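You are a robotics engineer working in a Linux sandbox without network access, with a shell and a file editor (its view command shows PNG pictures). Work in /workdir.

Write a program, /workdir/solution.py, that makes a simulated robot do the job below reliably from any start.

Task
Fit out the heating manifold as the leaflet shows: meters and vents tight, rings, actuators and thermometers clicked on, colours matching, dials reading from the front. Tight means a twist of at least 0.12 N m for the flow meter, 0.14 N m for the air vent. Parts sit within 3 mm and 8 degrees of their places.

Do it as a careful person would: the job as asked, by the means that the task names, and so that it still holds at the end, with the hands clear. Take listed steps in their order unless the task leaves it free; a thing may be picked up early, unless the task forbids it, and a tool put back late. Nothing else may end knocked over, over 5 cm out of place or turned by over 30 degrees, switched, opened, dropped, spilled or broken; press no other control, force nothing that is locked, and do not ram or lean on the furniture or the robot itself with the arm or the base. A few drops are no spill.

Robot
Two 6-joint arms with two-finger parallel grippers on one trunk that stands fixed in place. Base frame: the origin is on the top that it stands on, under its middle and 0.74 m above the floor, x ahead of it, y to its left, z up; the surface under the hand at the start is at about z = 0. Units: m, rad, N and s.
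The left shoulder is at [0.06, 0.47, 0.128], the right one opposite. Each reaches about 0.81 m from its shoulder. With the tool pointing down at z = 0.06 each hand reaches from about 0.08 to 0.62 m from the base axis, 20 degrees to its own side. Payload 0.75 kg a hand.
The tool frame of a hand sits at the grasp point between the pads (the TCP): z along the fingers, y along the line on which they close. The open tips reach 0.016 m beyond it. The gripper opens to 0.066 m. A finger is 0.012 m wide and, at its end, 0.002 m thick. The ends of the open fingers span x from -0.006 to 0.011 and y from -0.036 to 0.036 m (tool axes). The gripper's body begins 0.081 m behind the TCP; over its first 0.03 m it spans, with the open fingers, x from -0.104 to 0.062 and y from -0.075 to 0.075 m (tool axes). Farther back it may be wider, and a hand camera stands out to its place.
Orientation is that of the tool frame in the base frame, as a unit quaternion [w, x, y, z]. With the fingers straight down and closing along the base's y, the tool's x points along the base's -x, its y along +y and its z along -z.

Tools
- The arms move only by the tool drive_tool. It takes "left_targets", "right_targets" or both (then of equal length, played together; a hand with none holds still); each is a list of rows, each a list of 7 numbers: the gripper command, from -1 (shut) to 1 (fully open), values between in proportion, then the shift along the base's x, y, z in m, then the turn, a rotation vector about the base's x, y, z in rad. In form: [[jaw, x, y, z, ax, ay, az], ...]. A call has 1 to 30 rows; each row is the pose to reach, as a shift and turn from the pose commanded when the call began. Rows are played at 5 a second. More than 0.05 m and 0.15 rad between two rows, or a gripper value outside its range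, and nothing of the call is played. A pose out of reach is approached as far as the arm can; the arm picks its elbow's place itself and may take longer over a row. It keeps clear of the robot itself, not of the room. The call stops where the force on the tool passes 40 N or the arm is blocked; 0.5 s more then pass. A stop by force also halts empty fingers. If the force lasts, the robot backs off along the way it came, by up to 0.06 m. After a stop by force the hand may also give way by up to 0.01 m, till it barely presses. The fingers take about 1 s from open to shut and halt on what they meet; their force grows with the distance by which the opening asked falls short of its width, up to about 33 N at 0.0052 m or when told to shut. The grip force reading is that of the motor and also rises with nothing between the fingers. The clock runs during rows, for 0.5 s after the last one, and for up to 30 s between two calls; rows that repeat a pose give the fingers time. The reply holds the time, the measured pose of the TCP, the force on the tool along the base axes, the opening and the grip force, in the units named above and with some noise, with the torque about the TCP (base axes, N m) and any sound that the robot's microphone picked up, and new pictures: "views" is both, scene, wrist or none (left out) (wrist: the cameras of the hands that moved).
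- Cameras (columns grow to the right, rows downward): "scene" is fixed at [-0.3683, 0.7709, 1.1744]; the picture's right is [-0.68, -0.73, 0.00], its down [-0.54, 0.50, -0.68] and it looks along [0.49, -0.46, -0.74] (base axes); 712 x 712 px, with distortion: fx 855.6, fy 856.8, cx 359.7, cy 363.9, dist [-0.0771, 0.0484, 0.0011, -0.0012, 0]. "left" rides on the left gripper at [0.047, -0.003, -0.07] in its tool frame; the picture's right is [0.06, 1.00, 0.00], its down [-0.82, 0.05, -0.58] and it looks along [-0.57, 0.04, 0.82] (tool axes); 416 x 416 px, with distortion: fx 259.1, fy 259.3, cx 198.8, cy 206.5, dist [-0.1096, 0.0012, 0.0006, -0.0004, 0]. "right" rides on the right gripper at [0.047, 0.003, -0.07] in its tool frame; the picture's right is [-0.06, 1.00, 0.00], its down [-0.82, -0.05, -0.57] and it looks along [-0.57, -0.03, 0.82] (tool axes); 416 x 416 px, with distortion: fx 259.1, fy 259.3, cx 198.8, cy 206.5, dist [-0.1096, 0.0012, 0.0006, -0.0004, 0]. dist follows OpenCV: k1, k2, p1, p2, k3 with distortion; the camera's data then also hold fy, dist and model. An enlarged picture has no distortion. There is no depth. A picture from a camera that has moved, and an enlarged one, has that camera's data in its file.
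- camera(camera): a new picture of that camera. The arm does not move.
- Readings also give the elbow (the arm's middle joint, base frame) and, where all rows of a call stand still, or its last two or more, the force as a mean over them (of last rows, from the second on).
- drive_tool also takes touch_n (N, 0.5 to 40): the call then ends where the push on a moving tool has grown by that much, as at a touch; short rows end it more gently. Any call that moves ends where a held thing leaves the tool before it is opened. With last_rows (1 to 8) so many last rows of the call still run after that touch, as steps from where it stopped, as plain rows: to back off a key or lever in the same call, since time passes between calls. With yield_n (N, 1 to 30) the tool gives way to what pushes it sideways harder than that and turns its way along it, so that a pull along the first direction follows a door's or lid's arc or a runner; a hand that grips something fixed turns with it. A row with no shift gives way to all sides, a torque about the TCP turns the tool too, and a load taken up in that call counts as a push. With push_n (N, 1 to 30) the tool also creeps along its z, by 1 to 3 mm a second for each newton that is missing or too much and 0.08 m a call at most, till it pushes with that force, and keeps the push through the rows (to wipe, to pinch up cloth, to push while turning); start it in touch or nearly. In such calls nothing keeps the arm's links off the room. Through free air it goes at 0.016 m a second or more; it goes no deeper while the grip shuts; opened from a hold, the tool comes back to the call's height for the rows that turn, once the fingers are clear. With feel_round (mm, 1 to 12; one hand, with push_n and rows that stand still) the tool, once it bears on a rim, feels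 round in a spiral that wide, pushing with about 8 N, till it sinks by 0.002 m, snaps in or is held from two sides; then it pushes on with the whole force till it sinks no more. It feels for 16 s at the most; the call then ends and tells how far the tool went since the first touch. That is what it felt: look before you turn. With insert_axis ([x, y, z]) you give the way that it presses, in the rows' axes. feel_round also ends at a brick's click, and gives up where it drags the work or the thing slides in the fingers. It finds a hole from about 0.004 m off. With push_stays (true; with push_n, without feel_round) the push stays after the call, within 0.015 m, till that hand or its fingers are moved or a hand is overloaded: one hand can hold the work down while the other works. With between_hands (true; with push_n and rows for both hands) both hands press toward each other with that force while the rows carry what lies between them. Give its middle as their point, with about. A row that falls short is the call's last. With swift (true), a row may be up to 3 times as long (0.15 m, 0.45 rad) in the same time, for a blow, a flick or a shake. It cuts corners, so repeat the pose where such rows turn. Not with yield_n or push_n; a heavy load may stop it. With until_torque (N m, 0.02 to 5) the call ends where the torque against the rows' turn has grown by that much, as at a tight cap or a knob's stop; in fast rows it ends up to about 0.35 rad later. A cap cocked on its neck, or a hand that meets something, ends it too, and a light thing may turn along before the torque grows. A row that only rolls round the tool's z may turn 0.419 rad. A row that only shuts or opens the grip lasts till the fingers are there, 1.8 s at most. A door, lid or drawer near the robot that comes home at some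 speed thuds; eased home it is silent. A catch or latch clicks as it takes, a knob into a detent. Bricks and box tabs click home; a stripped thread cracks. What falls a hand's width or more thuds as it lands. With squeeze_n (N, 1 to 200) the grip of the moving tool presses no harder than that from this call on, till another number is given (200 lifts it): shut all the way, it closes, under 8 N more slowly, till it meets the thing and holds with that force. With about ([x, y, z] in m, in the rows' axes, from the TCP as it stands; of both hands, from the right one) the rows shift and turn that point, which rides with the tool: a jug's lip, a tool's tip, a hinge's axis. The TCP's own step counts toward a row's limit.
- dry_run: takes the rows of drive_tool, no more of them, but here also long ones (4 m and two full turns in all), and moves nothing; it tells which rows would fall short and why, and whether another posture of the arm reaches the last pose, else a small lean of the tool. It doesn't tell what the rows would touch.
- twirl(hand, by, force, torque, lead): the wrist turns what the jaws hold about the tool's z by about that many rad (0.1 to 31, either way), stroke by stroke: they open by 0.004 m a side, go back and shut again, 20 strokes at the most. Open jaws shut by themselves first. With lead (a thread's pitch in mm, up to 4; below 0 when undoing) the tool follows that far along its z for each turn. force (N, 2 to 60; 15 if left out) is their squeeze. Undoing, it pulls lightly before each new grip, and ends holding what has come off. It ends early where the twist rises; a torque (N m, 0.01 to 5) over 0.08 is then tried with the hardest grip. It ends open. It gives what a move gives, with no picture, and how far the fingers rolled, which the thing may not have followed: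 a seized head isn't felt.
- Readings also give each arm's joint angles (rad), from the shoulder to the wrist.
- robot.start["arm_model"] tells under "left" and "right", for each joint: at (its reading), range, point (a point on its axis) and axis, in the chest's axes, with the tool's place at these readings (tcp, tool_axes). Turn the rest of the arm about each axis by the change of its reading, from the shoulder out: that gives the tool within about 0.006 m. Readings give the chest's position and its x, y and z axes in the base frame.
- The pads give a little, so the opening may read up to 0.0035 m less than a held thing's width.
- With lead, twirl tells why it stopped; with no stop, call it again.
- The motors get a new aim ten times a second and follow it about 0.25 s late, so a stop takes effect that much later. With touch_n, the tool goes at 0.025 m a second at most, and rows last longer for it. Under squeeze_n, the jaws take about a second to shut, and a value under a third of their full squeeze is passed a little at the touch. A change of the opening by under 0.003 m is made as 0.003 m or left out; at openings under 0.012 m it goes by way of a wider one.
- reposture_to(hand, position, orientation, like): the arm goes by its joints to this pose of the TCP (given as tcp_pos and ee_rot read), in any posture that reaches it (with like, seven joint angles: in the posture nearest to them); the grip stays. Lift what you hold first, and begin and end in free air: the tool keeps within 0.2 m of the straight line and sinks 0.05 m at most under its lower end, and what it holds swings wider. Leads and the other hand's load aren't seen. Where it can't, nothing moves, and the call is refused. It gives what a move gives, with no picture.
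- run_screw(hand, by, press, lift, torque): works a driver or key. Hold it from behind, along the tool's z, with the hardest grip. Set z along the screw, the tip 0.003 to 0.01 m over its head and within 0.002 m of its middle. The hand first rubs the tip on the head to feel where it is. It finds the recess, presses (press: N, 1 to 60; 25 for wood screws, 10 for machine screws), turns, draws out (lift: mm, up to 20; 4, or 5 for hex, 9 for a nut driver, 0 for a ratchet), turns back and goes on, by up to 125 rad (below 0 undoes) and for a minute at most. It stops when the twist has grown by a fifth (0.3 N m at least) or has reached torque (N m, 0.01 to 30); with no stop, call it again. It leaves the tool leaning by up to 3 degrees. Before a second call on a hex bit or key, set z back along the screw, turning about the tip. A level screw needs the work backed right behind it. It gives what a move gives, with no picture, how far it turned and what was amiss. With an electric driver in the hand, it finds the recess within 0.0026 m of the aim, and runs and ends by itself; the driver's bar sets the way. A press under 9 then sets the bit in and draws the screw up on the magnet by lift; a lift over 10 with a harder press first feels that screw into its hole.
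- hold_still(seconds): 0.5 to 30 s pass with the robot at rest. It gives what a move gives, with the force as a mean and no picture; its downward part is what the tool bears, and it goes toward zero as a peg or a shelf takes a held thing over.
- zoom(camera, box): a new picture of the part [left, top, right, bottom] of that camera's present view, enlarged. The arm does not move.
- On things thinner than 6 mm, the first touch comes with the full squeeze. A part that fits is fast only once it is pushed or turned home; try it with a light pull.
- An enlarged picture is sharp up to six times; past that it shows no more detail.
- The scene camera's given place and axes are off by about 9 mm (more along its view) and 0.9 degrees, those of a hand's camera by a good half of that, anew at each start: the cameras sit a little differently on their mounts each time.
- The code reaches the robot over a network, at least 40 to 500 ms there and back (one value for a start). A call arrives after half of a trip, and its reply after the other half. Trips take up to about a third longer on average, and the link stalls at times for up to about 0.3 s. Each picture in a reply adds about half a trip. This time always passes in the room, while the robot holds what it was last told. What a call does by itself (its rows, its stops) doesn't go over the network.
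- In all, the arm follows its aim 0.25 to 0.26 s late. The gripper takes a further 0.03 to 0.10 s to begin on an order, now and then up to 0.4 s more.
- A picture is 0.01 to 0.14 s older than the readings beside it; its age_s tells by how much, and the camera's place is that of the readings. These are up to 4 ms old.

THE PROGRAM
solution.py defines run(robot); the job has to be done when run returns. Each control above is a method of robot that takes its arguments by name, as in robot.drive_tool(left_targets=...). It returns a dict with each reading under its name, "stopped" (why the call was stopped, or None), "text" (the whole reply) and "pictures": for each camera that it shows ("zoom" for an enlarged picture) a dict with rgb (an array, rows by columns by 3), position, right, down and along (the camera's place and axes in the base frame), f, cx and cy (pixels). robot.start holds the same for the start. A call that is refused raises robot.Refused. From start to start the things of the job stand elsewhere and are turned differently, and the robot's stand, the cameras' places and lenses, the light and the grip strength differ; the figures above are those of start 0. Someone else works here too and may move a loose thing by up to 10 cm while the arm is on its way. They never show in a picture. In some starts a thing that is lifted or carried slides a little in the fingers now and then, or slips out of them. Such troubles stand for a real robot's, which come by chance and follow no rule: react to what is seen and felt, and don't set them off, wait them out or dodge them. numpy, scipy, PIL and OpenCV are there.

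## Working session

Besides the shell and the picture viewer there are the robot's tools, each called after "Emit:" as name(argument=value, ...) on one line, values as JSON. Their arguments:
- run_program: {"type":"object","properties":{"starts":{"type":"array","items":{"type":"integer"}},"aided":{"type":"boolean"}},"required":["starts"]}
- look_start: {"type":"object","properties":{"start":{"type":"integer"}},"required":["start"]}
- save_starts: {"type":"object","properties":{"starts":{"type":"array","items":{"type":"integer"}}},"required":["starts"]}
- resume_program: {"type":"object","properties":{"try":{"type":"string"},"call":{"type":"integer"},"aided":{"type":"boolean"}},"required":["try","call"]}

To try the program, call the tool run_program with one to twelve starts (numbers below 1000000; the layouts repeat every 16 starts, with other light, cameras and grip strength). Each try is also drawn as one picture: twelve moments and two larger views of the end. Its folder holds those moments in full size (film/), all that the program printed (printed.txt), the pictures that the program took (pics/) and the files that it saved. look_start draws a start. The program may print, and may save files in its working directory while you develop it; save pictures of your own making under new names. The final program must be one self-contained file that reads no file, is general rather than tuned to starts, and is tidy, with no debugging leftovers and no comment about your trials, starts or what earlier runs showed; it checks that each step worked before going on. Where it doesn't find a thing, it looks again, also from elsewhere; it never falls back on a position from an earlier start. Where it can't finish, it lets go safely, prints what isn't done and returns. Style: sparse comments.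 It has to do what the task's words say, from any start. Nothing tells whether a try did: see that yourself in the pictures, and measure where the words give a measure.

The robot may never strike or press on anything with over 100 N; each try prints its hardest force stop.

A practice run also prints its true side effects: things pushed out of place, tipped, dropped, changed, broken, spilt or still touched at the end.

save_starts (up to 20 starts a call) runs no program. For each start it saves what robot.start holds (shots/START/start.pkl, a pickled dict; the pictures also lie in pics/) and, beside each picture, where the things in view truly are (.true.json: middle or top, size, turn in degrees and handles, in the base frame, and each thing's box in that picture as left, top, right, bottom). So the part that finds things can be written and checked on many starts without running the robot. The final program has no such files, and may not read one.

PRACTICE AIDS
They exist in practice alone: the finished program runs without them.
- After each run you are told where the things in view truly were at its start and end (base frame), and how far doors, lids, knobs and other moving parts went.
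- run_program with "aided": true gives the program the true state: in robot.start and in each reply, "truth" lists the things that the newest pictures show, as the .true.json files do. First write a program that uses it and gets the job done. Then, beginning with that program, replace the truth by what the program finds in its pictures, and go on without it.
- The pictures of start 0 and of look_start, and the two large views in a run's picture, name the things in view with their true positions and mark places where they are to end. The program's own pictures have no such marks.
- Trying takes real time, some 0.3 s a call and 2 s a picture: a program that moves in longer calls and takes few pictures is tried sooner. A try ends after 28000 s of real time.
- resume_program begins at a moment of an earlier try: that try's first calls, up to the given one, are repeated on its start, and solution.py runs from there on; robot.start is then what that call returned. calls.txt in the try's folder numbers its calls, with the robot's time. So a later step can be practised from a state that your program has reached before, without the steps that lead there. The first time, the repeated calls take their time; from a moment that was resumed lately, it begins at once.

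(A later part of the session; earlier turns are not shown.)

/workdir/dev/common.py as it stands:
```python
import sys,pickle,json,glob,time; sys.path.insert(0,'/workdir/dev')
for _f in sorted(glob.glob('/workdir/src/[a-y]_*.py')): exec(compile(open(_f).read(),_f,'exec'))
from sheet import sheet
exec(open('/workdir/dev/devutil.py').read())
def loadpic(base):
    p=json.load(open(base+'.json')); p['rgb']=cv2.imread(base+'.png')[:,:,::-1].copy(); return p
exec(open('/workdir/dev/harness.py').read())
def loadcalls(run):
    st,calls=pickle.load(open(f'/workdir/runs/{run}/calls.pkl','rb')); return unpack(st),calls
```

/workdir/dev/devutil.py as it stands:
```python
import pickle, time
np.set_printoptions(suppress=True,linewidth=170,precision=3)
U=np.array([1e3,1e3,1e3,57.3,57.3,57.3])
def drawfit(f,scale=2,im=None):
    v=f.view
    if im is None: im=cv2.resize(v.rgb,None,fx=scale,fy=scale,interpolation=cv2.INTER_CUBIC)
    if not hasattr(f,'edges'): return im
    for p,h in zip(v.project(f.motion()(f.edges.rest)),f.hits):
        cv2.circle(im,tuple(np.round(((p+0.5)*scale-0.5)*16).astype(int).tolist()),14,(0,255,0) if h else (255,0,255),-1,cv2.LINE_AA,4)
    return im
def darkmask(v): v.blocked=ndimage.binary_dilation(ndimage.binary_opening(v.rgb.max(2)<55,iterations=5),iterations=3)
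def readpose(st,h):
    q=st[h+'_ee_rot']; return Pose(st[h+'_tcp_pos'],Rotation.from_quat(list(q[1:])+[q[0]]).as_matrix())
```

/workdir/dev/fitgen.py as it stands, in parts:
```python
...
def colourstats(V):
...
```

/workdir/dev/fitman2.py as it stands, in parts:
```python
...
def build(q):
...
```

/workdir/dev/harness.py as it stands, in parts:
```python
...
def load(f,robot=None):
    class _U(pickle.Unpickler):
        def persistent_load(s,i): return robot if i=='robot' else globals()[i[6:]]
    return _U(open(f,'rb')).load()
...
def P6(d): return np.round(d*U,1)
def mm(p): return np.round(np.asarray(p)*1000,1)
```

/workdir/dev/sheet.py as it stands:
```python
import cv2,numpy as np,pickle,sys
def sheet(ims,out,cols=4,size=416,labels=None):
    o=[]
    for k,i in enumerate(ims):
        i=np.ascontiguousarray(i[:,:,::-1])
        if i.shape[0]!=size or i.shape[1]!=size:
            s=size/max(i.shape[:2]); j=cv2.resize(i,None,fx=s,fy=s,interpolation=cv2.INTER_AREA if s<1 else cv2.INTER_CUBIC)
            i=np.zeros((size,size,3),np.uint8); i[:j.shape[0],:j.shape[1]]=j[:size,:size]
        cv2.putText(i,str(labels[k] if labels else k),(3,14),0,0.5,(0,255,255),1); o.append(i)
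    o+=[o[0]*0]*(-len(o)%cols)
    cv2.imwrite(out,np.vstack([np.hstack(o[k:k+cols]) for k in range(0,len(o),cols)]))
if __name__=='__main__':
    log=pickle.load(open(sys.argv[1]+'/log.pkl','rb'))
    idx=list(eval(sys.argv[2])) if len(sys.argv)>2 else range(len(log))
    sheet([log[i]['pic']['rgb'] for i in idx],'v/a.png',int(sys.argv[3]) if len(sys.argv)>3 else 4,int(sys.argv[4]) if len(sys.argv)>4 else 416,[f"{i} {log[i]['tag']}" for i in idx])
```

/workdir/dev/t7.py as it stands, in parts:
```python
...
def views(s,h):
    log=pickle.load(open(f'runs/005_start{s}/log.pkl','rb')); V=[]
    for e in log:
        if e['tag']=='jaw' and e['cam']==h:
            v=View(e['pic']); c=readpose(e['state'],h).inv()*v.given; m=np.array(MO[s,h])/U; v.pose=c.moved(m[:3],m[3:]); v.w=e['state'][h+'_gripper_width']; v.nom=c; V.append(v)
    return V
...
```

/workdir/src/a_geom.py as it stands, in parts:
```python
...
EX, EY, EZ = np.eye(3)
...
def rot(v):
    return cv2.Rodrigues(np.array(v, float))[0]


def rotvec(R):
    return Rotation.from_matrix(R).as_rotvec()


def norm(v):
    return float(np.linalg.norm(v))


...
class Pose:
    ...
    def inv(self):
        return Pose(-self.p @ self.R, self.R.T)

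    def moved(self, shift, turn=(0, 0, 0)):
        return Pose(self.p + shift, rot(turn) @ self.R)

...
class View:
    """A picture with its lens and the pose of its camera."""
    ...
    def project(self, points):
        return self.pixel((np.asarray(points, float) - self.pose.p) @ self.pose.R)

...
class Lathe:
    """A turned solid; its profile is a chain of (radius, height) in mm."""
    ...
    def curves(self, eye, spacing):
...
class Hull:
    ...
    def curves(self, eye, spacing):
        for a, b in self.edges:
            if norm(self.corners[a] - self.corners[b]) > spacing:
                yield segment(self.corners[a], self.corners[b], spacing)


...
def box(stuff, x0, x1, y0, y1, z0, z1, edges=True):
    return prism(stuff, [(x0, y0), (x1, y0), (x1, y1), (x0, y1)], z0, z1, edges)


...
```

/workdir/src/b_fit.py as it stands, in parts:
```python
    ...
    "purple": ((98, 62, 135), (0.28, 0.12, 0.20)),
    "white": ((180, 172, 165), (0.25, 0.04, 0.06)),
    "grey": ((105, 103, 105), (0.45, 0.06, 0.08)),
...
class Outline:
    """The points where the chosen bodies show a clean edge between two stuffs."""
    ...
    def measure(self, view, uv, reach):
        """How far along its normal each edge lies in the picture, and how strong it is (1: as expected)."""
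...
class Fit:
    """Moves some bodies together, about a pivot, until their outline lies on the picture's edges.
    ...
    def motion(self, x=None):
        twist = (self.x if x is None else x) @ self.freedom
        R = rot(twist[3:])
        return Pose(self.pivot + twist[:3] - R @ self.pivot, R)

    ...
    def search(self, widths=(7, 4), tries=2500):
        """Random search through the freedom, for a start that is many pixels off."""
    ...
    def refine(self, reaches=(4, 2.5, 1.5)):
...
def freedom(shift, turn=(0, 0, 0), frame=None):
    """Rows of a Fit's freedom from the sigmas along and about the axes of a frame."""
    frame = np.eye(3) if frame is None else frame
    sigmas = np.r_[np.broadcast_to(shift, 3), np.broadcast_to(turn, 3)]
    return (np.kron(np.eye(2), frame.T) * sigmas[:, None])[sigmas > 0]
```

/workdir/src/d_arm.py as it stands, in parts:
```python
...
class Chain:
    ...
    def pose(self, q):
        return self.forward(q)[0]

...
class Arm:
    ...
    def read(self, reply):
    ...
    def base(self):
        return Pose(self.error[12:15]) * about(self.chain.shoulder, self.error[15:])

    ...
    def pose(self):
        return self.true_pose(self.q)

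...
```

View /workdir/v/a.png

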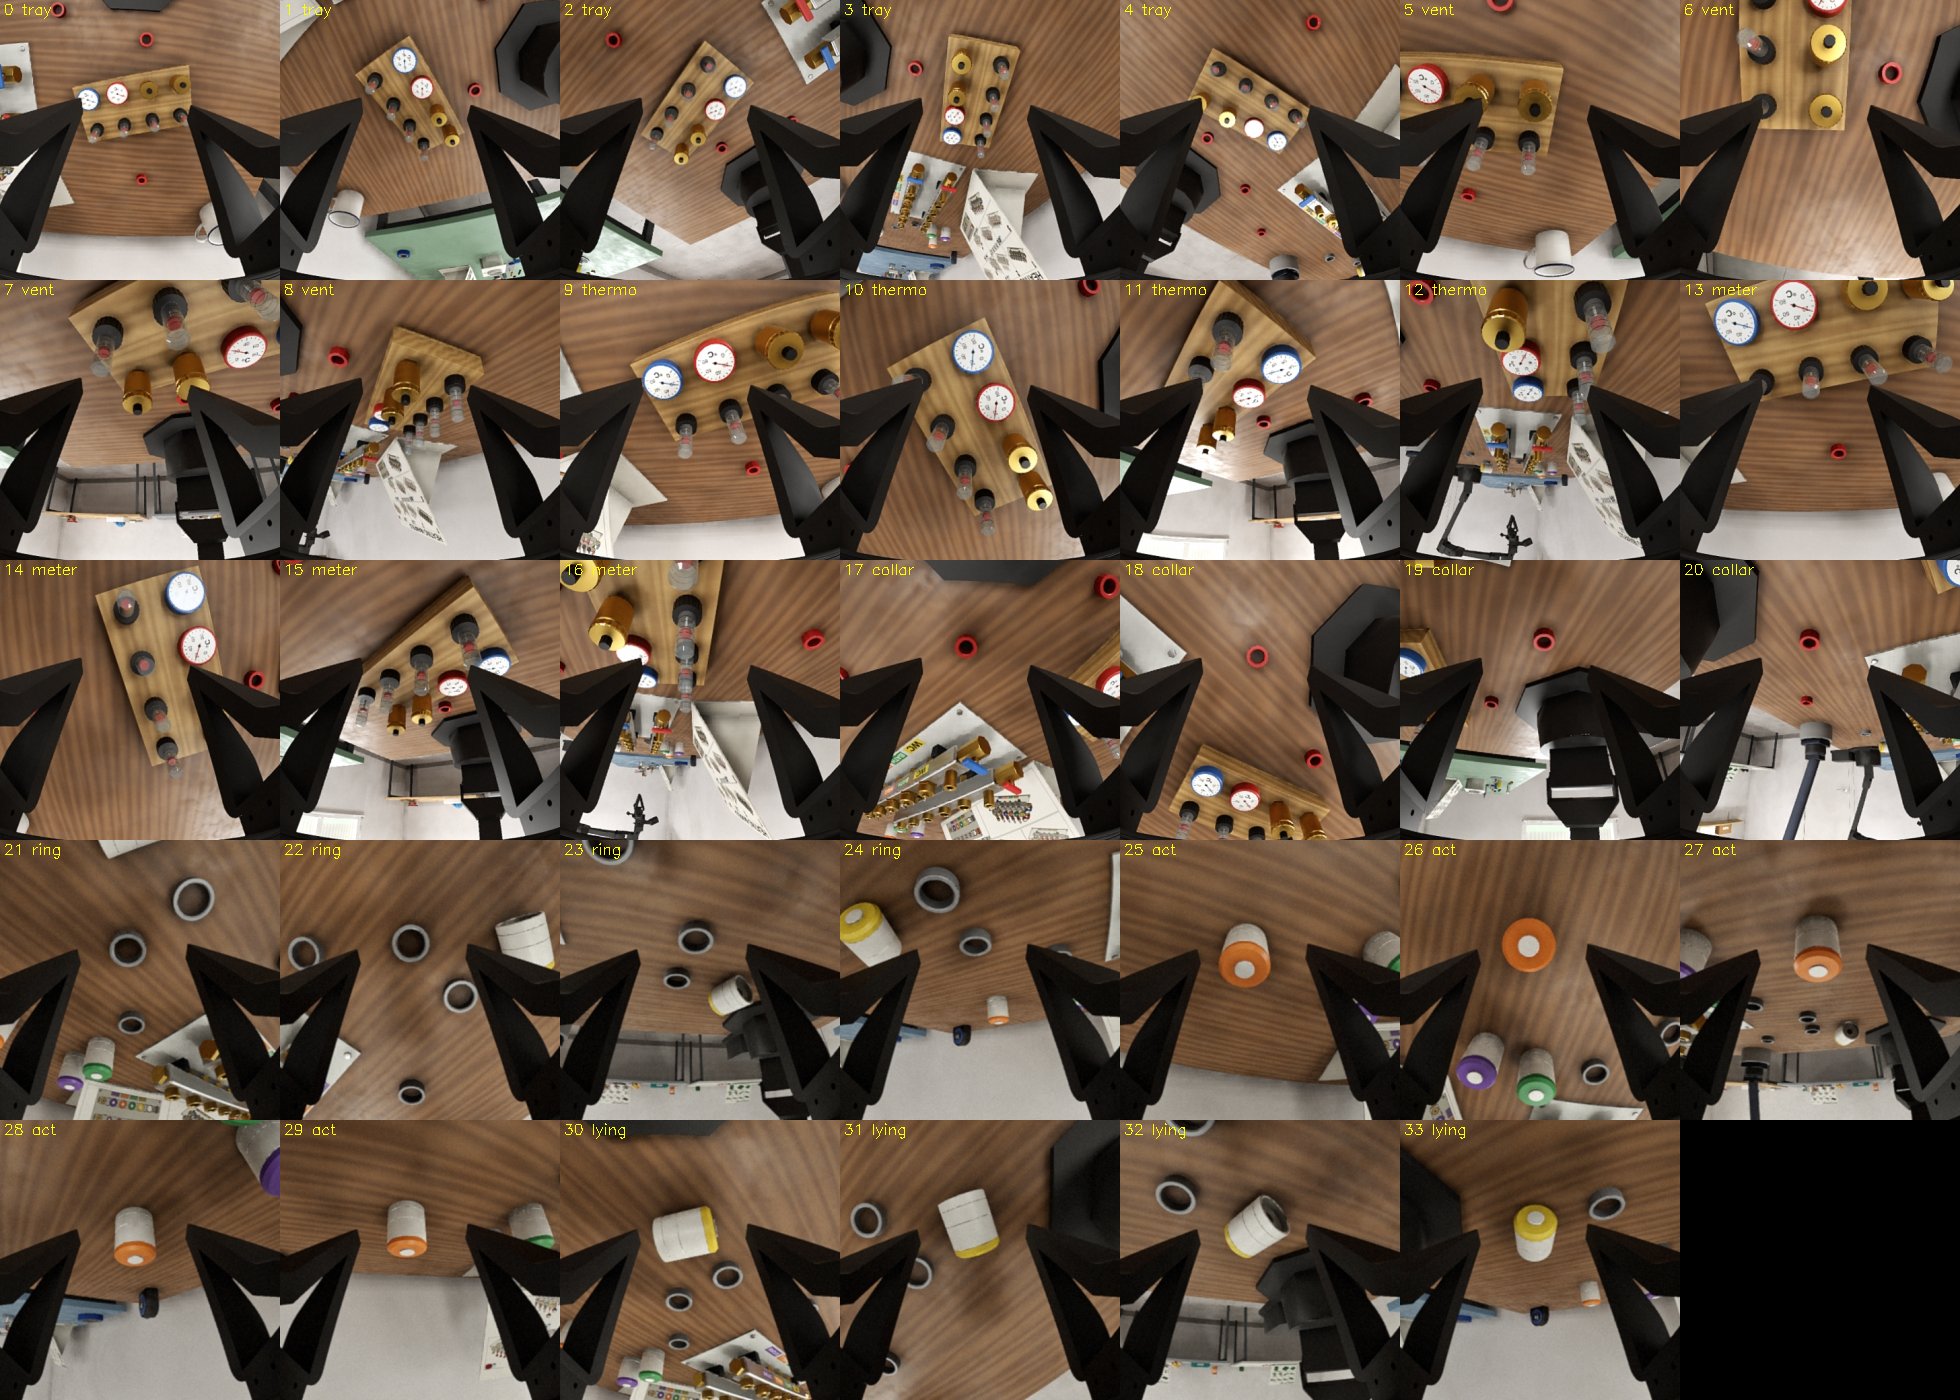

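```bash
cd /workdir && cat > dev/t12.py <<'EOF'
exec(open('/workdir/dev/common.py').read())
V=load('runs/008_start0/views.pkl')
def crop(k,x,y,r): 
    x,y=int(x*416/280),int(y*416/280); return V[k].rgb[max(y-r,0):y+r,max(x-r,0):x+r]
sheet([crop(8,125,110,60),crop(12,110,50,60),crop(15,140,105,60),crop(16,130,70,60),crop(11,160,90,55),crop(17,126,86,25),crop(20,130,80,25),crop(24,97,50,45),crop(32,137,105,60),crop(30,125,115,60),crop(28,135,117,55),crop(7,137,105,55)],'v/a.png',4,380)
EOF
python dev/t12.py
```

```text
(no output)
```

View /workdir/v/a.png

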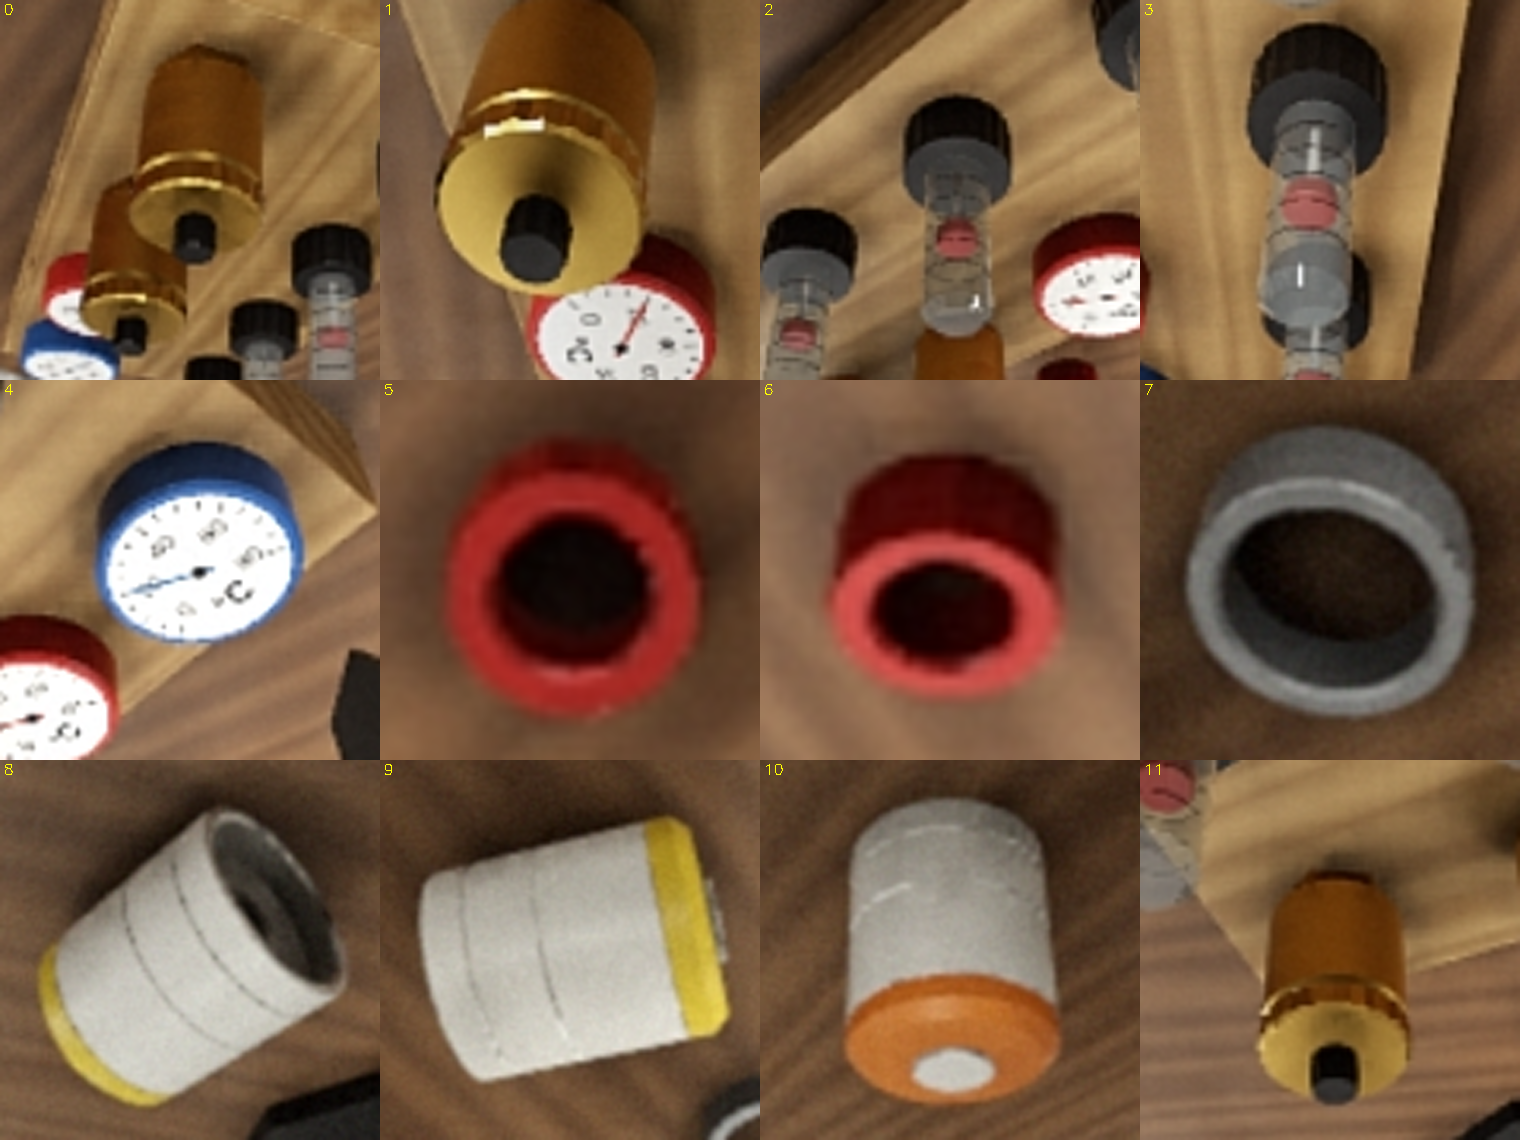

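```bash
cd /workdir && cat > dev/fitgen2.py <<'EOF'
from scipy.spatial import cKDTree
def fitparams(V,M,build,P0,fixed=(),Ws=(4,3,2,1.5,1.5),psig=1.5,camsig=(.0007,.002),msig=(5,5,0.3,1e-4,1e-4,.05),show=None):
    """global pose M (6 more params: mm, rad) + per-view camera corrections"""
    q=dict(P0); names=[k for k in q if k not in fixed]; n0=len(names); n=n0+6
    for v in V: v.y=np.zeros(6); v.p0=getattr(v,'p0',v.pose); v.pose=v.p0
    for W in Ws:
        S=build(q); Ss=[build({**q,k:q[k]+1e-3}) for k in names]; data=[]
        for v in V:
            E=Outline(v,[(S,M)]+v.fingers,[0],2.5)
            if len(E)<10: continue
            uv=v.project(E.points); off,st=E.measure(v,uv,W); trust=np.clip((st-0.15)/0.25,0,1)
            eye=M.inv()(v.pose.p); L=M.inv()(E.points); J=np.zeros((len(E),n+6))
            raw=lambda s,sp: np.concatenate([p for p,t in s.curves(eye,sp)] or [np.zeros((0,3))])
            sps=[2.5*norm(eye-s.middle)/v.f[0] for s in S]
            R0=[raw(s,sp) for s,sp in zip(S,sps)]; idx=cKDTree(np.concatenate(R0)).query(L)[1]
            sig=lambda s: s.profile.tobytes()+s.at.tobytes() if hasattr(s,'profile') else s.corners.tobytes()
            for k,S2 in enumerate(Ss):
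                D=[]
                for s,s2,sp,r0 in zip(S,S2,sps,R0):
                    if sig(s)==sig(s2): D.append(r0*0); continue
                    r2=raw(s2,sp); D.append(r2-r0 if len(r2)==len(r0) else r0*0)
                J[:,k]=((v.project(M(L+np.concatenate(D)[idx]))-uv)*E.normal).sum(1)/1e-3
            p0=v.pose
            for k in range(6):
                e=np.zeros(6); e[k]=1e-6
                J[:,n0+k]=((v.project(M.moved(e[:3],e[3:])(L))-uv)*E.normal).sum(1)/1e-6*(1e-3 if k<3 else 1)
                v.pose=p0.moved(e[:3],e[3:]); J[:,n+k]=((v.project(E.points)-uv)*E.normal).sum(1)/1e-6; v.pose=p0
            data.append([v,J,off,trust,np.zeros(6)]); v.E=E; v.off=off; v.st=st
        x=np.zeros(n); pc=np.diag([1/camsig[0]**2]*3+[1/camsig[1]**2]*3)
        for it in range(10):
            A=np.diag(1/np.r_[[psig]*n0,msig]**2); b=np.zeros(n); c=max(W*0.7**it,0.5); T=[]
            for v,J,r,tr,y in data:
                w=tr/(1+((r-J@np.r_[x,y])/c)**2)**2/4; H=J.T@(J*w[:,None]); g=J.T@(w*r); g[n:]-=pc@v.y
                Hi=np.linalg.inv(H[n:,n:]+pc); A+=H[:n,:n]-H[:n,n:]@Hi@H[n:,:n]; b+=g[:n]-H[:n,n:]@Hi@g[n:]; T.append((Hi,H[n:,:n],g[n:]))
            x=np.linalg.solve(A,b)
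            for d,(Hi,Hc,g) in zip(data,T): d[4]=Hi@(g-Hc@x)
        for k,nm in enumerate(names): q[nm]+=x[k]
        M=M.moved(x[n0:n0+3]*1e-3,x[n0+3:])
        for v,J,r,tr,y in data: v.pose=v.pose.moved(y[:3],y[3:]); v.y=v.y+y
    r=np.concatenate([d[2][d[3]>0.5] for d in data]); print(len(r),'med',np.median(np.abs(r)).round(3),'M',mm(M.p),(rotvec(M.R)*57.3).round(1),'cam rms',P6(np.sqrt(np.mean([v.y**2 for v in V],0))))
    sd=np.sqrt(np.diag(np.linalg.inv(A)))
    print(', '.join(f'{k}={q[k]:.1f}'+('?' if sd[j]>0.35 else '') for j,k in enumerate(names)))
    ims=[]
    for v in V:
        if not hasattr(v,'E'): continue
        uv=v.project(v.E.points); c=(uv.min(0)+uv.max(0))/2; r=(uv.max(0)-uv.min(0)).max()/2+6; s=190/r
        im=cv2.warpAffine(v.rgb,np.array([[s,0,190-s*c[0]],[0,s,190-s*c[1]]]),(380,380),flags=cv2.INTER_CUBIC)
        for p,t in zip(uv,v.st): cv2.circle(im,tuple((((p-c)*s+190)*16).astype(int).tolist()),14,(0,255,0) if t>.22 else (255,0,255),-1,cv2.LINE_AA,4)
        ims.append(im)
    return q,M,ims
exec(open('/workdir/dev/fitgen.py').read().split('def colourstats')[1].join(['def colourstats','']))
EOF
cat > dev/t13.py <<'EOF'
exec(open('/workdir/dev/common.py').read()); exec(open('dev/fitgen2.py').read())
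V=load('runs/008_start0/views.pkl'); job=load('runs/006_start0/ck_141.pkl')
for v in V: v.image=v.rgb.astype(np.float32)
def init(vs,S,M,sig=.006,turn=(0,0,0)):
    for v in vs[:2]:
        f=Fit(v,[(S,M)]+v.fingers,[0],M.p,freedom([sig,sig,0],turn)).search((8,4),1500).refine(); M=f.motion()*M; sig/=2
    return M
class Q(dict): __getattr__=dict.__getitem__
def collar(q): q=Q(q); return [Lathe('red',[(q.R,0),(q.R,q.H-q.c),(q.R-q.c,q.H),(q.r,q.H)]),Lathe('black',[(q.r,q.H),(q.r,0.1),(0,0.1)])]
def ring(q): q=Q(q); return [Lathe('grey',[(q.R,0),(q.R,q.H-q.c),(q.R-q.c,q.H),(q.r,q.H)]),Lathe('black',[(q.r,q.H),(q.r,0.1),(0,0.1)])]
def act(q,col='orange'): q=Q(q); return [Lathe('white',[(q.r,0),(q.R,0),(q.R,q.h1)]),Lathe(col,[(q.R2,q.h1),(q.R2,q.h2),(q.R3,q.h3),(q.rd,q.h3)]),Lathe('white',[(q.rd,q.h3),(q.rd,q.H),(0,q.H)]),Lathe('black',[(q.r,0),(q.r,8),(0,8)])]
ims=[]
vs=[v for v in V if v.tag=='collar']; P=dict(R=12.5,H=12,c=.6,r=7.3)
M=init(vs,collar(P),Pose(job.arms['left'].base()([.163,.338,0])*(1,1,0))); q,M,i=fitparams(vs,M,collar,P,['c']); ims+=i; colourstats(vs)
vs=[v for v in V if v.tag=='ring']; P=dict(R=17.5,H=12,c=.8,r=13.3)
M=init(vs,ring(P),Pose(job.arms['right'].base()([.25,-.255,0])*(1,1,0))); q,M,i=fitparams(vs,M,ring,P,['c']); ims+=i; colourstats(vs)
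vs=[v for v in V if v.tag=='act']; P=dict(R=21,r=18,h1=42,R2=21,h2=47,R3=17,h3=50.5,rd=8,H=52)
M=init(vs,act(P),Pose(job.arms['right'].base()([.446,-.318,0])*(1,1,0))); q,M,i=fitparams(vs,M,act,P,['r']); ims+=i[:4]; colourstats(vs)
vs=[v for v in V if v.tag=='lying']
best=None
for yaw in np.arange(0,6.28,.3):
    R=rot(EZ*yaw)@rot(EY*np.pi/2); M=Pose(job.arms['right'].base()([.168,-.322,0])*(1,1,0)+EZ*.021-R[:,2]*.026,R)
    f=Fit(vs[0],[(act(q,'yellow'),M)]+vs[0].fingers,[0],M([0,0,.026]),freedom([.005,.005,0],[0,0,.15])).search((8,4),500).refine()
    if best is None or f.count>best[0]: best=(f.count,f.motion()*M)
q,M,i=fitparams(vs,best[1],lambda q:act(q,'yellow'),q,[]); ims+=i; colourstats(vs)
sheet(ims,'v/a.png',4,380)
EOF
python dev/t13.py
```

```text
368 med 0.201 M [184.1 322.1  -0. ] [-0.  0. -0.] cam rms [0.1 0.1 0.1 0.  0.  0. ]
R=12.0, H=12.5?, r=7.6
wood 230 [115.  78.  58.] [0.22 0.08 0.06]
black 245 [41.  8.  6.] [0.59 0.57 0.07]
red 475 [174.  64.  59.] [0.41 0.25 0.05]
wood red 230 off [-0.21 -0.03  0.37] strength [0.32 0.55 0.94]
black red 245 off [-0.52 -0.03  0.41] strength [-0.19  0.37  0.69]
767 med 0.222 M [ 264.4 -270.6    0.3] [ 0.  0. -0.] cam rms [0.1 0.2 0.2 0.  0.  0. ]
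R=17.6, H=10.8?, r=13.4
wood 340 [71. 53. 38.] [0.3  0.07 0.07]
black 441 [34. 28. 24.] [0.3  0.09 0.08]
grey 781 [119. 118. 113.] [0.15 0.02 0.02]
wood grey 340 off [-1.03 -0.08  0.53] strength [0.48 0.73 0.86]
black grey 441 off [-0.24  0.02  0.22] strength [0.82 1.08 1.5 ]
1223 med 0.16 M [ 459.2 -337.3    0.4] [-0.  0. -0.] cam rms [0.1 0.3 0.1 0.  0.  0. ]
R=21.1, h1=42.1, R2=21.0, h2=46.5?, R3=16.7?, h3=50.4?, rd=8.0, H=51.2?
wood 702 [90. 62. 40.] [0.29 0.07 0.08]
orange 950 [161.  90.  44.] [0.22 0.11 0.16]
white 880 [171. 158. 144.] [0.25 0.03 0.03]
wood orange 386 off [-0.18  0.01  0.22] strength [0.3  0.52 0.74]
wood white 316 off [-0.22 -0.04  0.21] strength [0.38 0.8  0.93]
orange white 564 off [-0.27  0.01  0.38] strength [0.58 0.88 0.99]
915 med 0.149 M [ 204.2 -349.2   21.3] [-110.8   29.   110.8] cam rms [0.2 0.2 0.1 0.  0.  0. ]
R=21.1, r=18.5, h1=41.6, R2=21.0, h2=46.5?, R3=18.1?, h3=49.7, rd=7.8, H=51.8?
wood 583 [81. 60. 40.] [0.4  0.04 0.13]
black 106 [56. 50. 41.] [0.37 0.05 0.05]
yellow 454 [163. 140.  53.] [0.25 0.04 0.15]
white 727 [173. 165. 149.] [0.23 0.03 0.03]
wood yellow 208 off [-0.17 -0.01  0.21] strength [0.54 0.65 0.81]
wood white 375 off [-0.19 -0.03  0.19] strength [0.63 0.86 0.97]
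black white 106 off [-1.82 -0.01  0.6 ] strength [0.23 0.44 0.76]
yellow white 246 off [-0.28 -0.01  0.42] strength [0.53 0.76 0.92]
```

View /workdir/v/a.png

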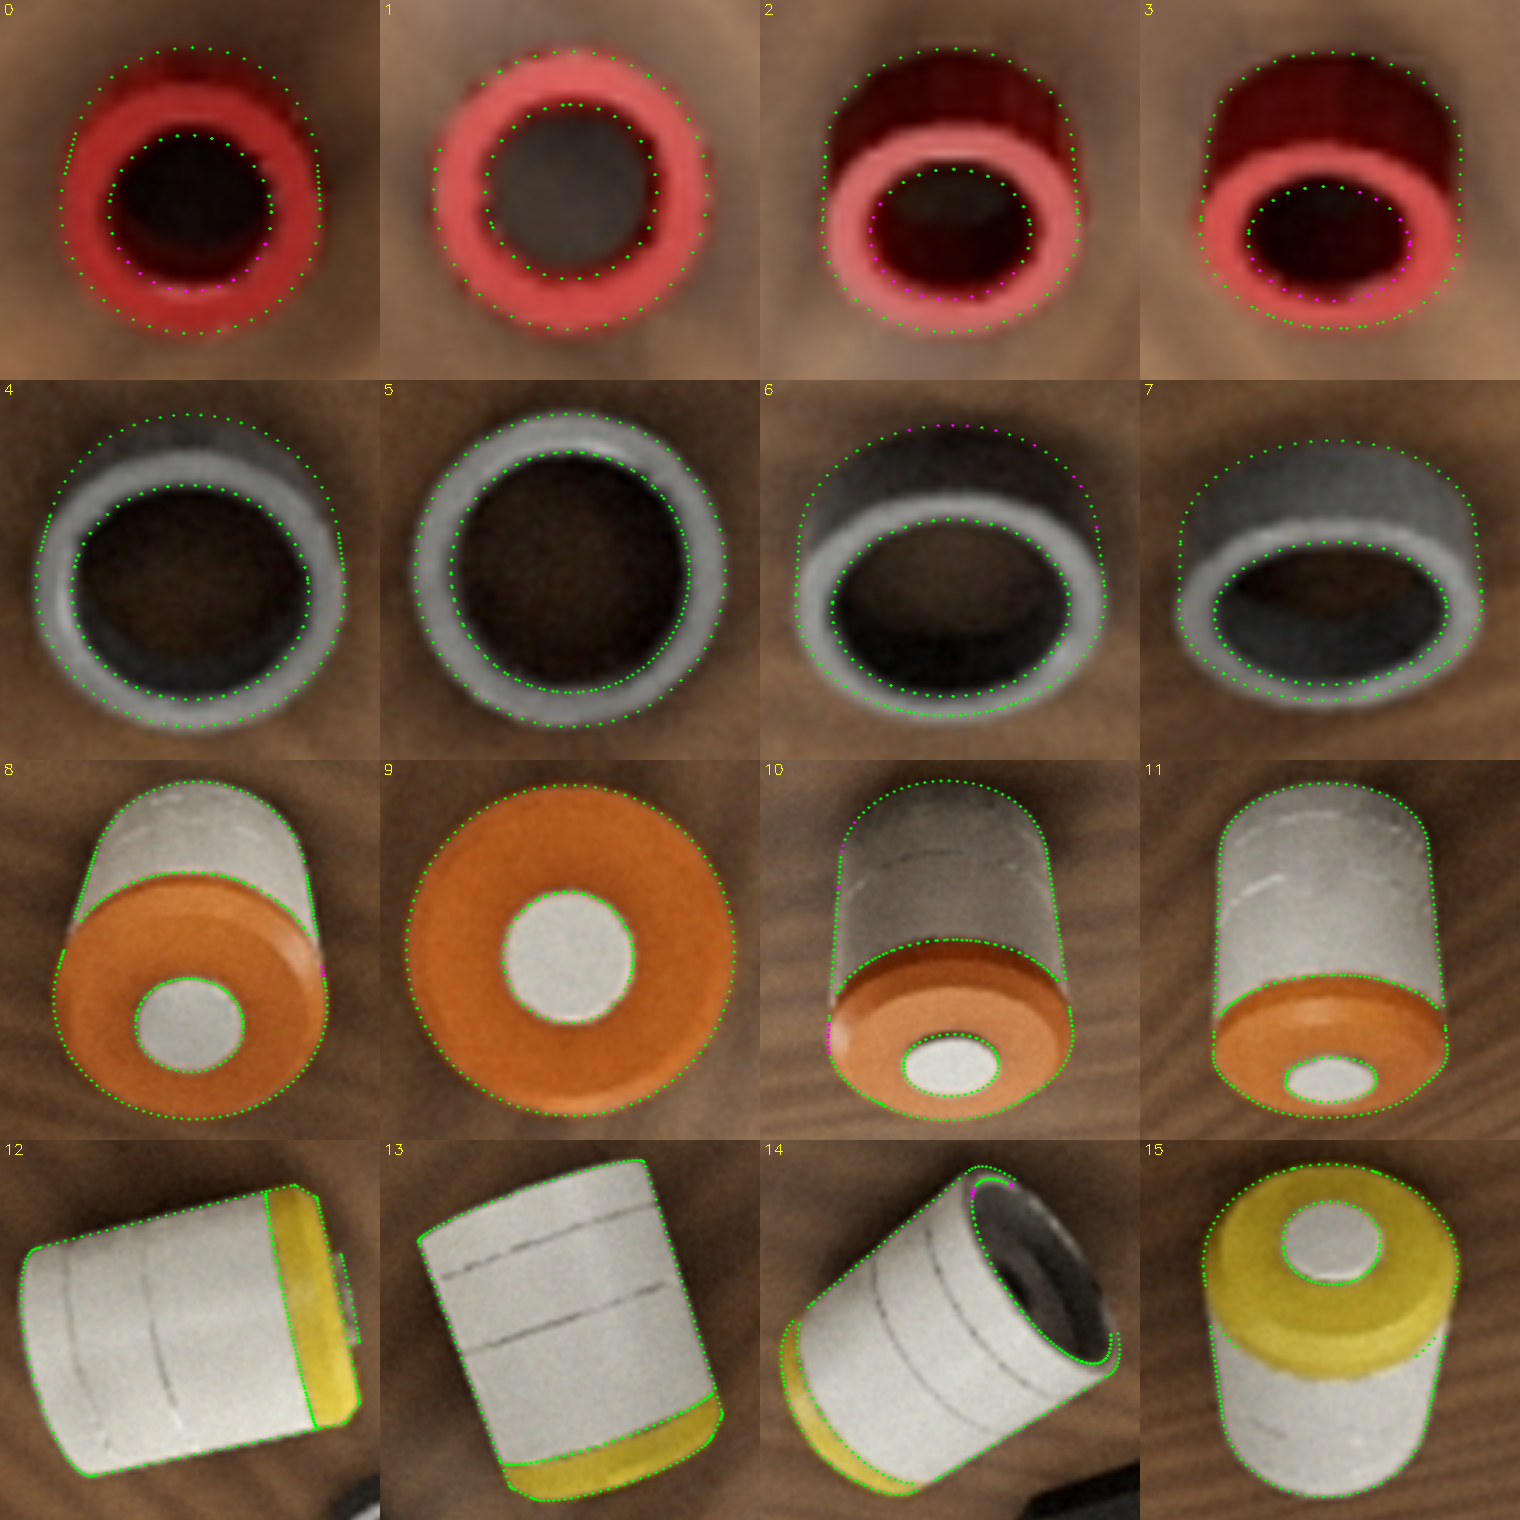

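```bash
cd /workdir && cat > dev/t14.py <<'EOF'
exec(open('/workdir/dev/common.py').read()); exec(open('dev/fitgen2.py').read())
V=load('runs/008_start0/views.pkl'); job=load('runs/006_start0/ck_141.pkl')
for v in V: v.image=v.rgb.astype(np.float32)
class Q(dict): __getattr__=dict.__getitem__
def tray(q):
    q=Q(q); S=[box('tray',q.x0,q.x1,q.y0,q.y1,0,q.T)]
    for k in range(4):
        at=(q.xm,q.pitch*(k-1.5)); S+=[Lathe('black',[(q.mR,q.m0),(q.mR,q.m1),(6.5,q.m1)],at),Lathe('glass',[(q.gR,q.m1),(q.gR,80),(q.gR-2,82),(0,82)],at)]
    for k,col in enumerate(('blue','red')):
        at=(-q.xm,q.pitch*(k-1.5)); S+=[Lathe(col,[(q.tR,q.t0),(q.tR,q.t1-1),(q.tR-1,q.t1),(q.dR,q.t1)],at),Lathe('dial',[(q.dR,q.t1),(0,q.t1)],at)]
    for k in (2,3):
        at=(-q.xm,q.pitch*(k-1.5)); S+=[Lathe('brass',[(10,30),(10,q.v0),(q.vR,q.v0+1),(q.vR,q.v1),(q.fR,q.v1),(q.fR,q.v2),(q.cR,q.v2)],at),Lathe('black',[(q.cR,q.v2),(q.cR,q.v3),(0,q.v3)],at)]
    return S
P=dict(x0=-55,x1=55,y0=-106,y1=106,T=30,xm=28,pitch=53,mR=12.5,m0=30,m1=44,gR=6.5,tR=20,t0=30,t1=42,dR=17.5,v0=35,vR=13,v1=63,fR=14.5,v2=68,cR=4,v3=76)
vs=[v for v in V if v.tag in('tray','vent','thermo','meter')]
M=Pose(job.arms['left'].base()([.328,.477,0])*(1,1,0),rot(EZ*np.radians(13)))
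for v in vs[1:3]:
    f=Fit(v,[(tray(P),M)]+v.fingers,[0],M.p,freedom([.006,.006,0],[0,0,.04])).search((8,4),1500).refine(); M=f.motion()*M
q,M,ims=fitparams(vs,M,tray,P,[],Ws=(4,3,2,1.5)); colourstats(vs)
sheet([ims[k] for k in (1,3,5,8,9,11,12,15)],'v/a.png',4,380)
EOF
python dev/t14.py
```

```text
11945 med 0.206 M [347.4 460.2  -0.4] [ 0.  -0.  12.2] cam rms [0.3 0.2 0.2 0.  0.  0. ]
x0=-54.9, x1=54.7, y0=-105.1, y1=104.5, T=28.0, xm=30.0, pitch=53.0, mR=12.3, m0=28.4, m1=41.7, gR=6.9, tR=19.4, t0=28.2, t1=40.8, dR=17.3, v0=35.0?, vR=13.9, v1=62.3?, fR=13.4, v2=68.5, cR=4.2, v3=75.9
wood 4273 [108.  79.  55.] [0.32 0.06 0.09]
brass 1476 [178. 146.  75.] [0.54 0.1  0.17]
black 5060 [34. 28. 22.] [0.57 0.14 0.19]
red 1985 [153.  52.  44.] [0.33 0.2  0.15]
blue 1623 [ 72.  96. 139.] [0.25 0.14 0.1 ]
tray 7636 [143. 111.  73.] [0.24 0.05 0.07]
glass 3404 [110. 100.  88.] [0.31 0.06 0.07]
dial 2199 [240. 237. 236.] [0.05 0.05 0.02]
wood brass 421 off [-0.35  0.03  0.43] strength [0.2  0.59 1.52]
wood tray 2893 off [-0.18  0.06  0.37] strength [0.25 0.4  0.64]
wood glass 839 off [-0.23  0.21  0.72] strength [0.15 0.81 1.19]
brass black 978 off [-0.33 -0.04  0.19] strength [0.21 0.61 0.81]
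black tray 2418 off [-0.17  0.06  0.29] strength [0.23 0.46 0.58]
black glass 1571 off [-0.53 -0.09  0.46] strength [0.06 0.4  0.68]
red tray 741 off [-0.6  -0.03  0.34] strength [0.35 0.53 0.7 ]
red dial 1196 off [-0.3  -0.01  0.23] strength [0.53 0.7  0.85]
blue tray 618 off [-0.5  -0.07  0.2 ] strength [0.36 0.51 0.65]
blue dial 974 off [-0.4  -0.06  0.2 ] strength [0.41 0.66 0.86]
tray glass 966 off [-0.31  0.15  0.69] strength [0.12 0.43 0.65]
```

View /workdir/v/a.png

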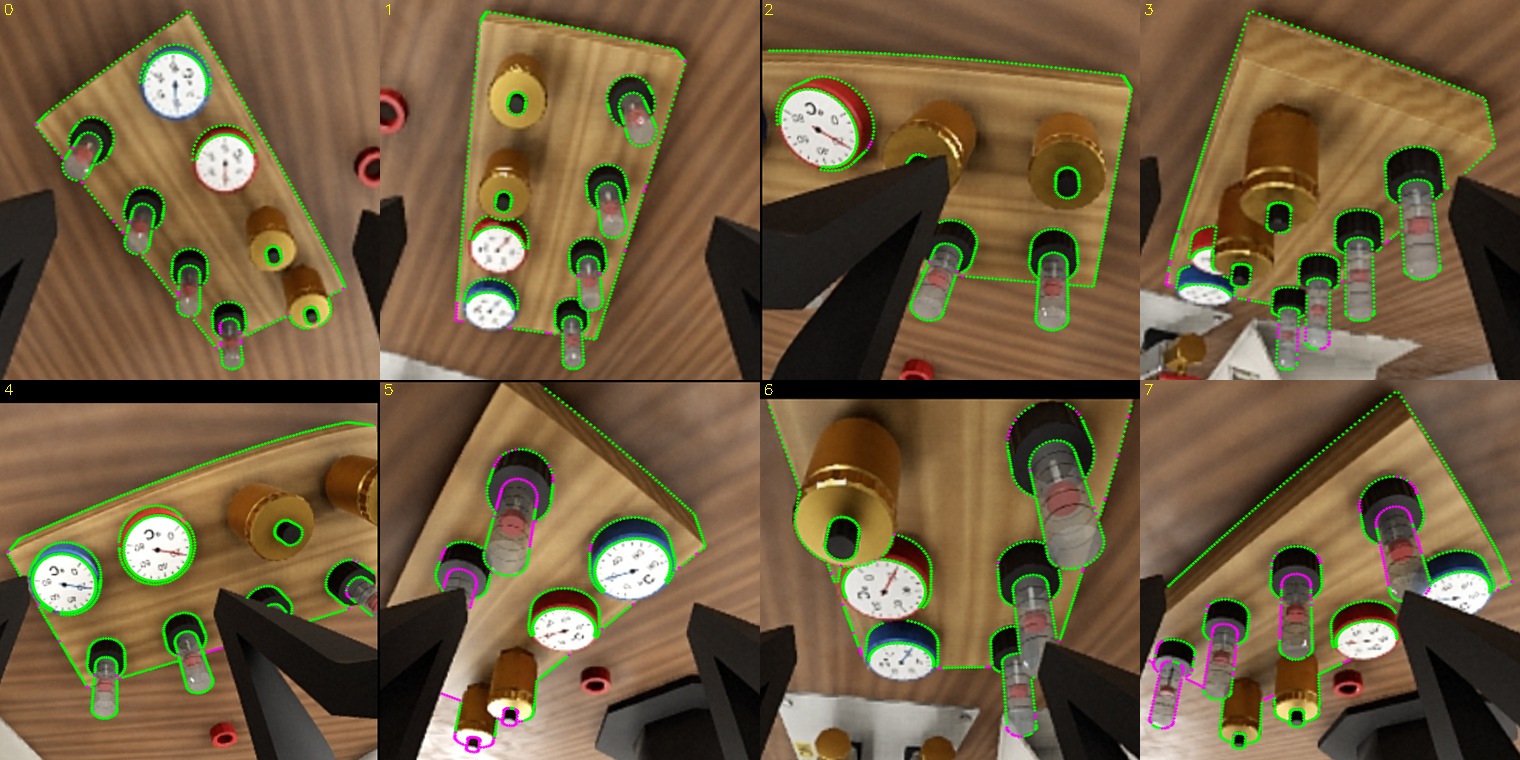

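```bash
cd /workdir && python - <<'EOF'
import re
s=open('src/b_fit.py').read()
a=s.index('    "white": ('); b=s.index('}\nSTUFF')
s=s[:a]+'''    "white": ((172, 163, 150), (0.28, 0.04, 0.05)),
    "grey": ((108, 106, 103), (0.40, 0.04, 0.05)),
    "tray": ((146, 110, 68), (0.22, 0.05, 0.08)),
    "glass": ((112, 101, 90), (0.35, 0.07, 0.09)),
    "dial": ((235, 232, 230), (0.12, 0.04, 0.04)),
    "wine": ((60, 9, 9), (0.55, 0.40, 0.10)),
    "bronze": ((100, 56, 14), (0.35, 0.12, 0.25)),
'''+s[b:]
open('src/b_fit.py','w').write(s)
s=open('dev/t14.py').read()
s=s.replace("Lathe('brass',[(10,30),(10,q.v0),(q.vR,q.v0+1),(q.vR,q.v1),(q.fR,q.v1),(q.fR,q.v2),(q.cR,q.v2)],at)","Lathe('bronze',[(q.hR,28),(q.hR,q.v0),(q.vR,q.v0+.5),(q.vR,q.v1)],at),Lathe('brass',[(q.vR,q.v1),(q.fR,q.v1),(q.fR,q.v2),(q.cR,q.v2)],at)")
s=s.replace("T=30,xm=28","hR=10,T=28,xm=30").replace("m0=30,m1=44","m0=28,m1=42").replace("t0=30,t1=42","t0=28,t1=41")
s=s.replace("sheet([ims[k] for k in (1,3,5,8,9,11,12,15)],'v/a.png',4,380)","""
v=View(loadpic('shots/0/pics/000_scene'))
sheet([ims[k] for k in (5,7,8,12)]+[V[k].rgb for k in (3,8,12,16)],'v/a.png',4,416)""")
open('dev/t14.py','w').write(s)
EOF
python dev/t14.py | head -14
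```

```text
12234 med 0.235 M [347.4 460.2  -0.5] [ 0.  -0.  12.2] cam rms [0.3 0.2 0.2 0.  0.  0. ]
x0=-55.0?, x1=55.0?, y0=-106.0?, y1=106.0?, hR=11.3, T=28.0?, xm=30.0, pitch=53.1, mR=12.3, m0=28.5, m1=41.8, gR=6.9, tR=19.4, t0=28.2, t1=40.8, dR=17.3, v0=32.7?, vR=13.6, v1=66.7, fR=13.4, v2=68.5, cR=4.2, v3=76.1
wood 1357 [129.  97.  70.] [0.28 0.08 0.11]
brass 2908 [179. 145.  73.] [0.43 0.1  0.18]
black 5079 [34. 28. 22.] [0.57 0.14 0.19]
red 1994 [153.  52.  44.] [0.33 0.2  0.15]
blue 1632 [ 72.  96. 139.] [0.25 0.14 0.1 ]
tray 6470 [131. 101.  65.] [0.25 0.05 0.08]
glass 3402 [110. 100.  88.] [0.31 0.06 0.07]
dial 2209 [240. 237. 236.] [0.06 0.05 0.02]
bronze 2123 [101.  58.  15.] [0.28 0.09 0.23]
wood brass 333 off [-0.18  0.11  0.47] strength [0.11 0.47 0.76]
wood glass 825 off [-0.22  0.21  0.75] strength [0.16 0.74 1.04]
brass black 987 off [-0.33 -0.04  0.19] strength [0.2  0.62 0.82]
```

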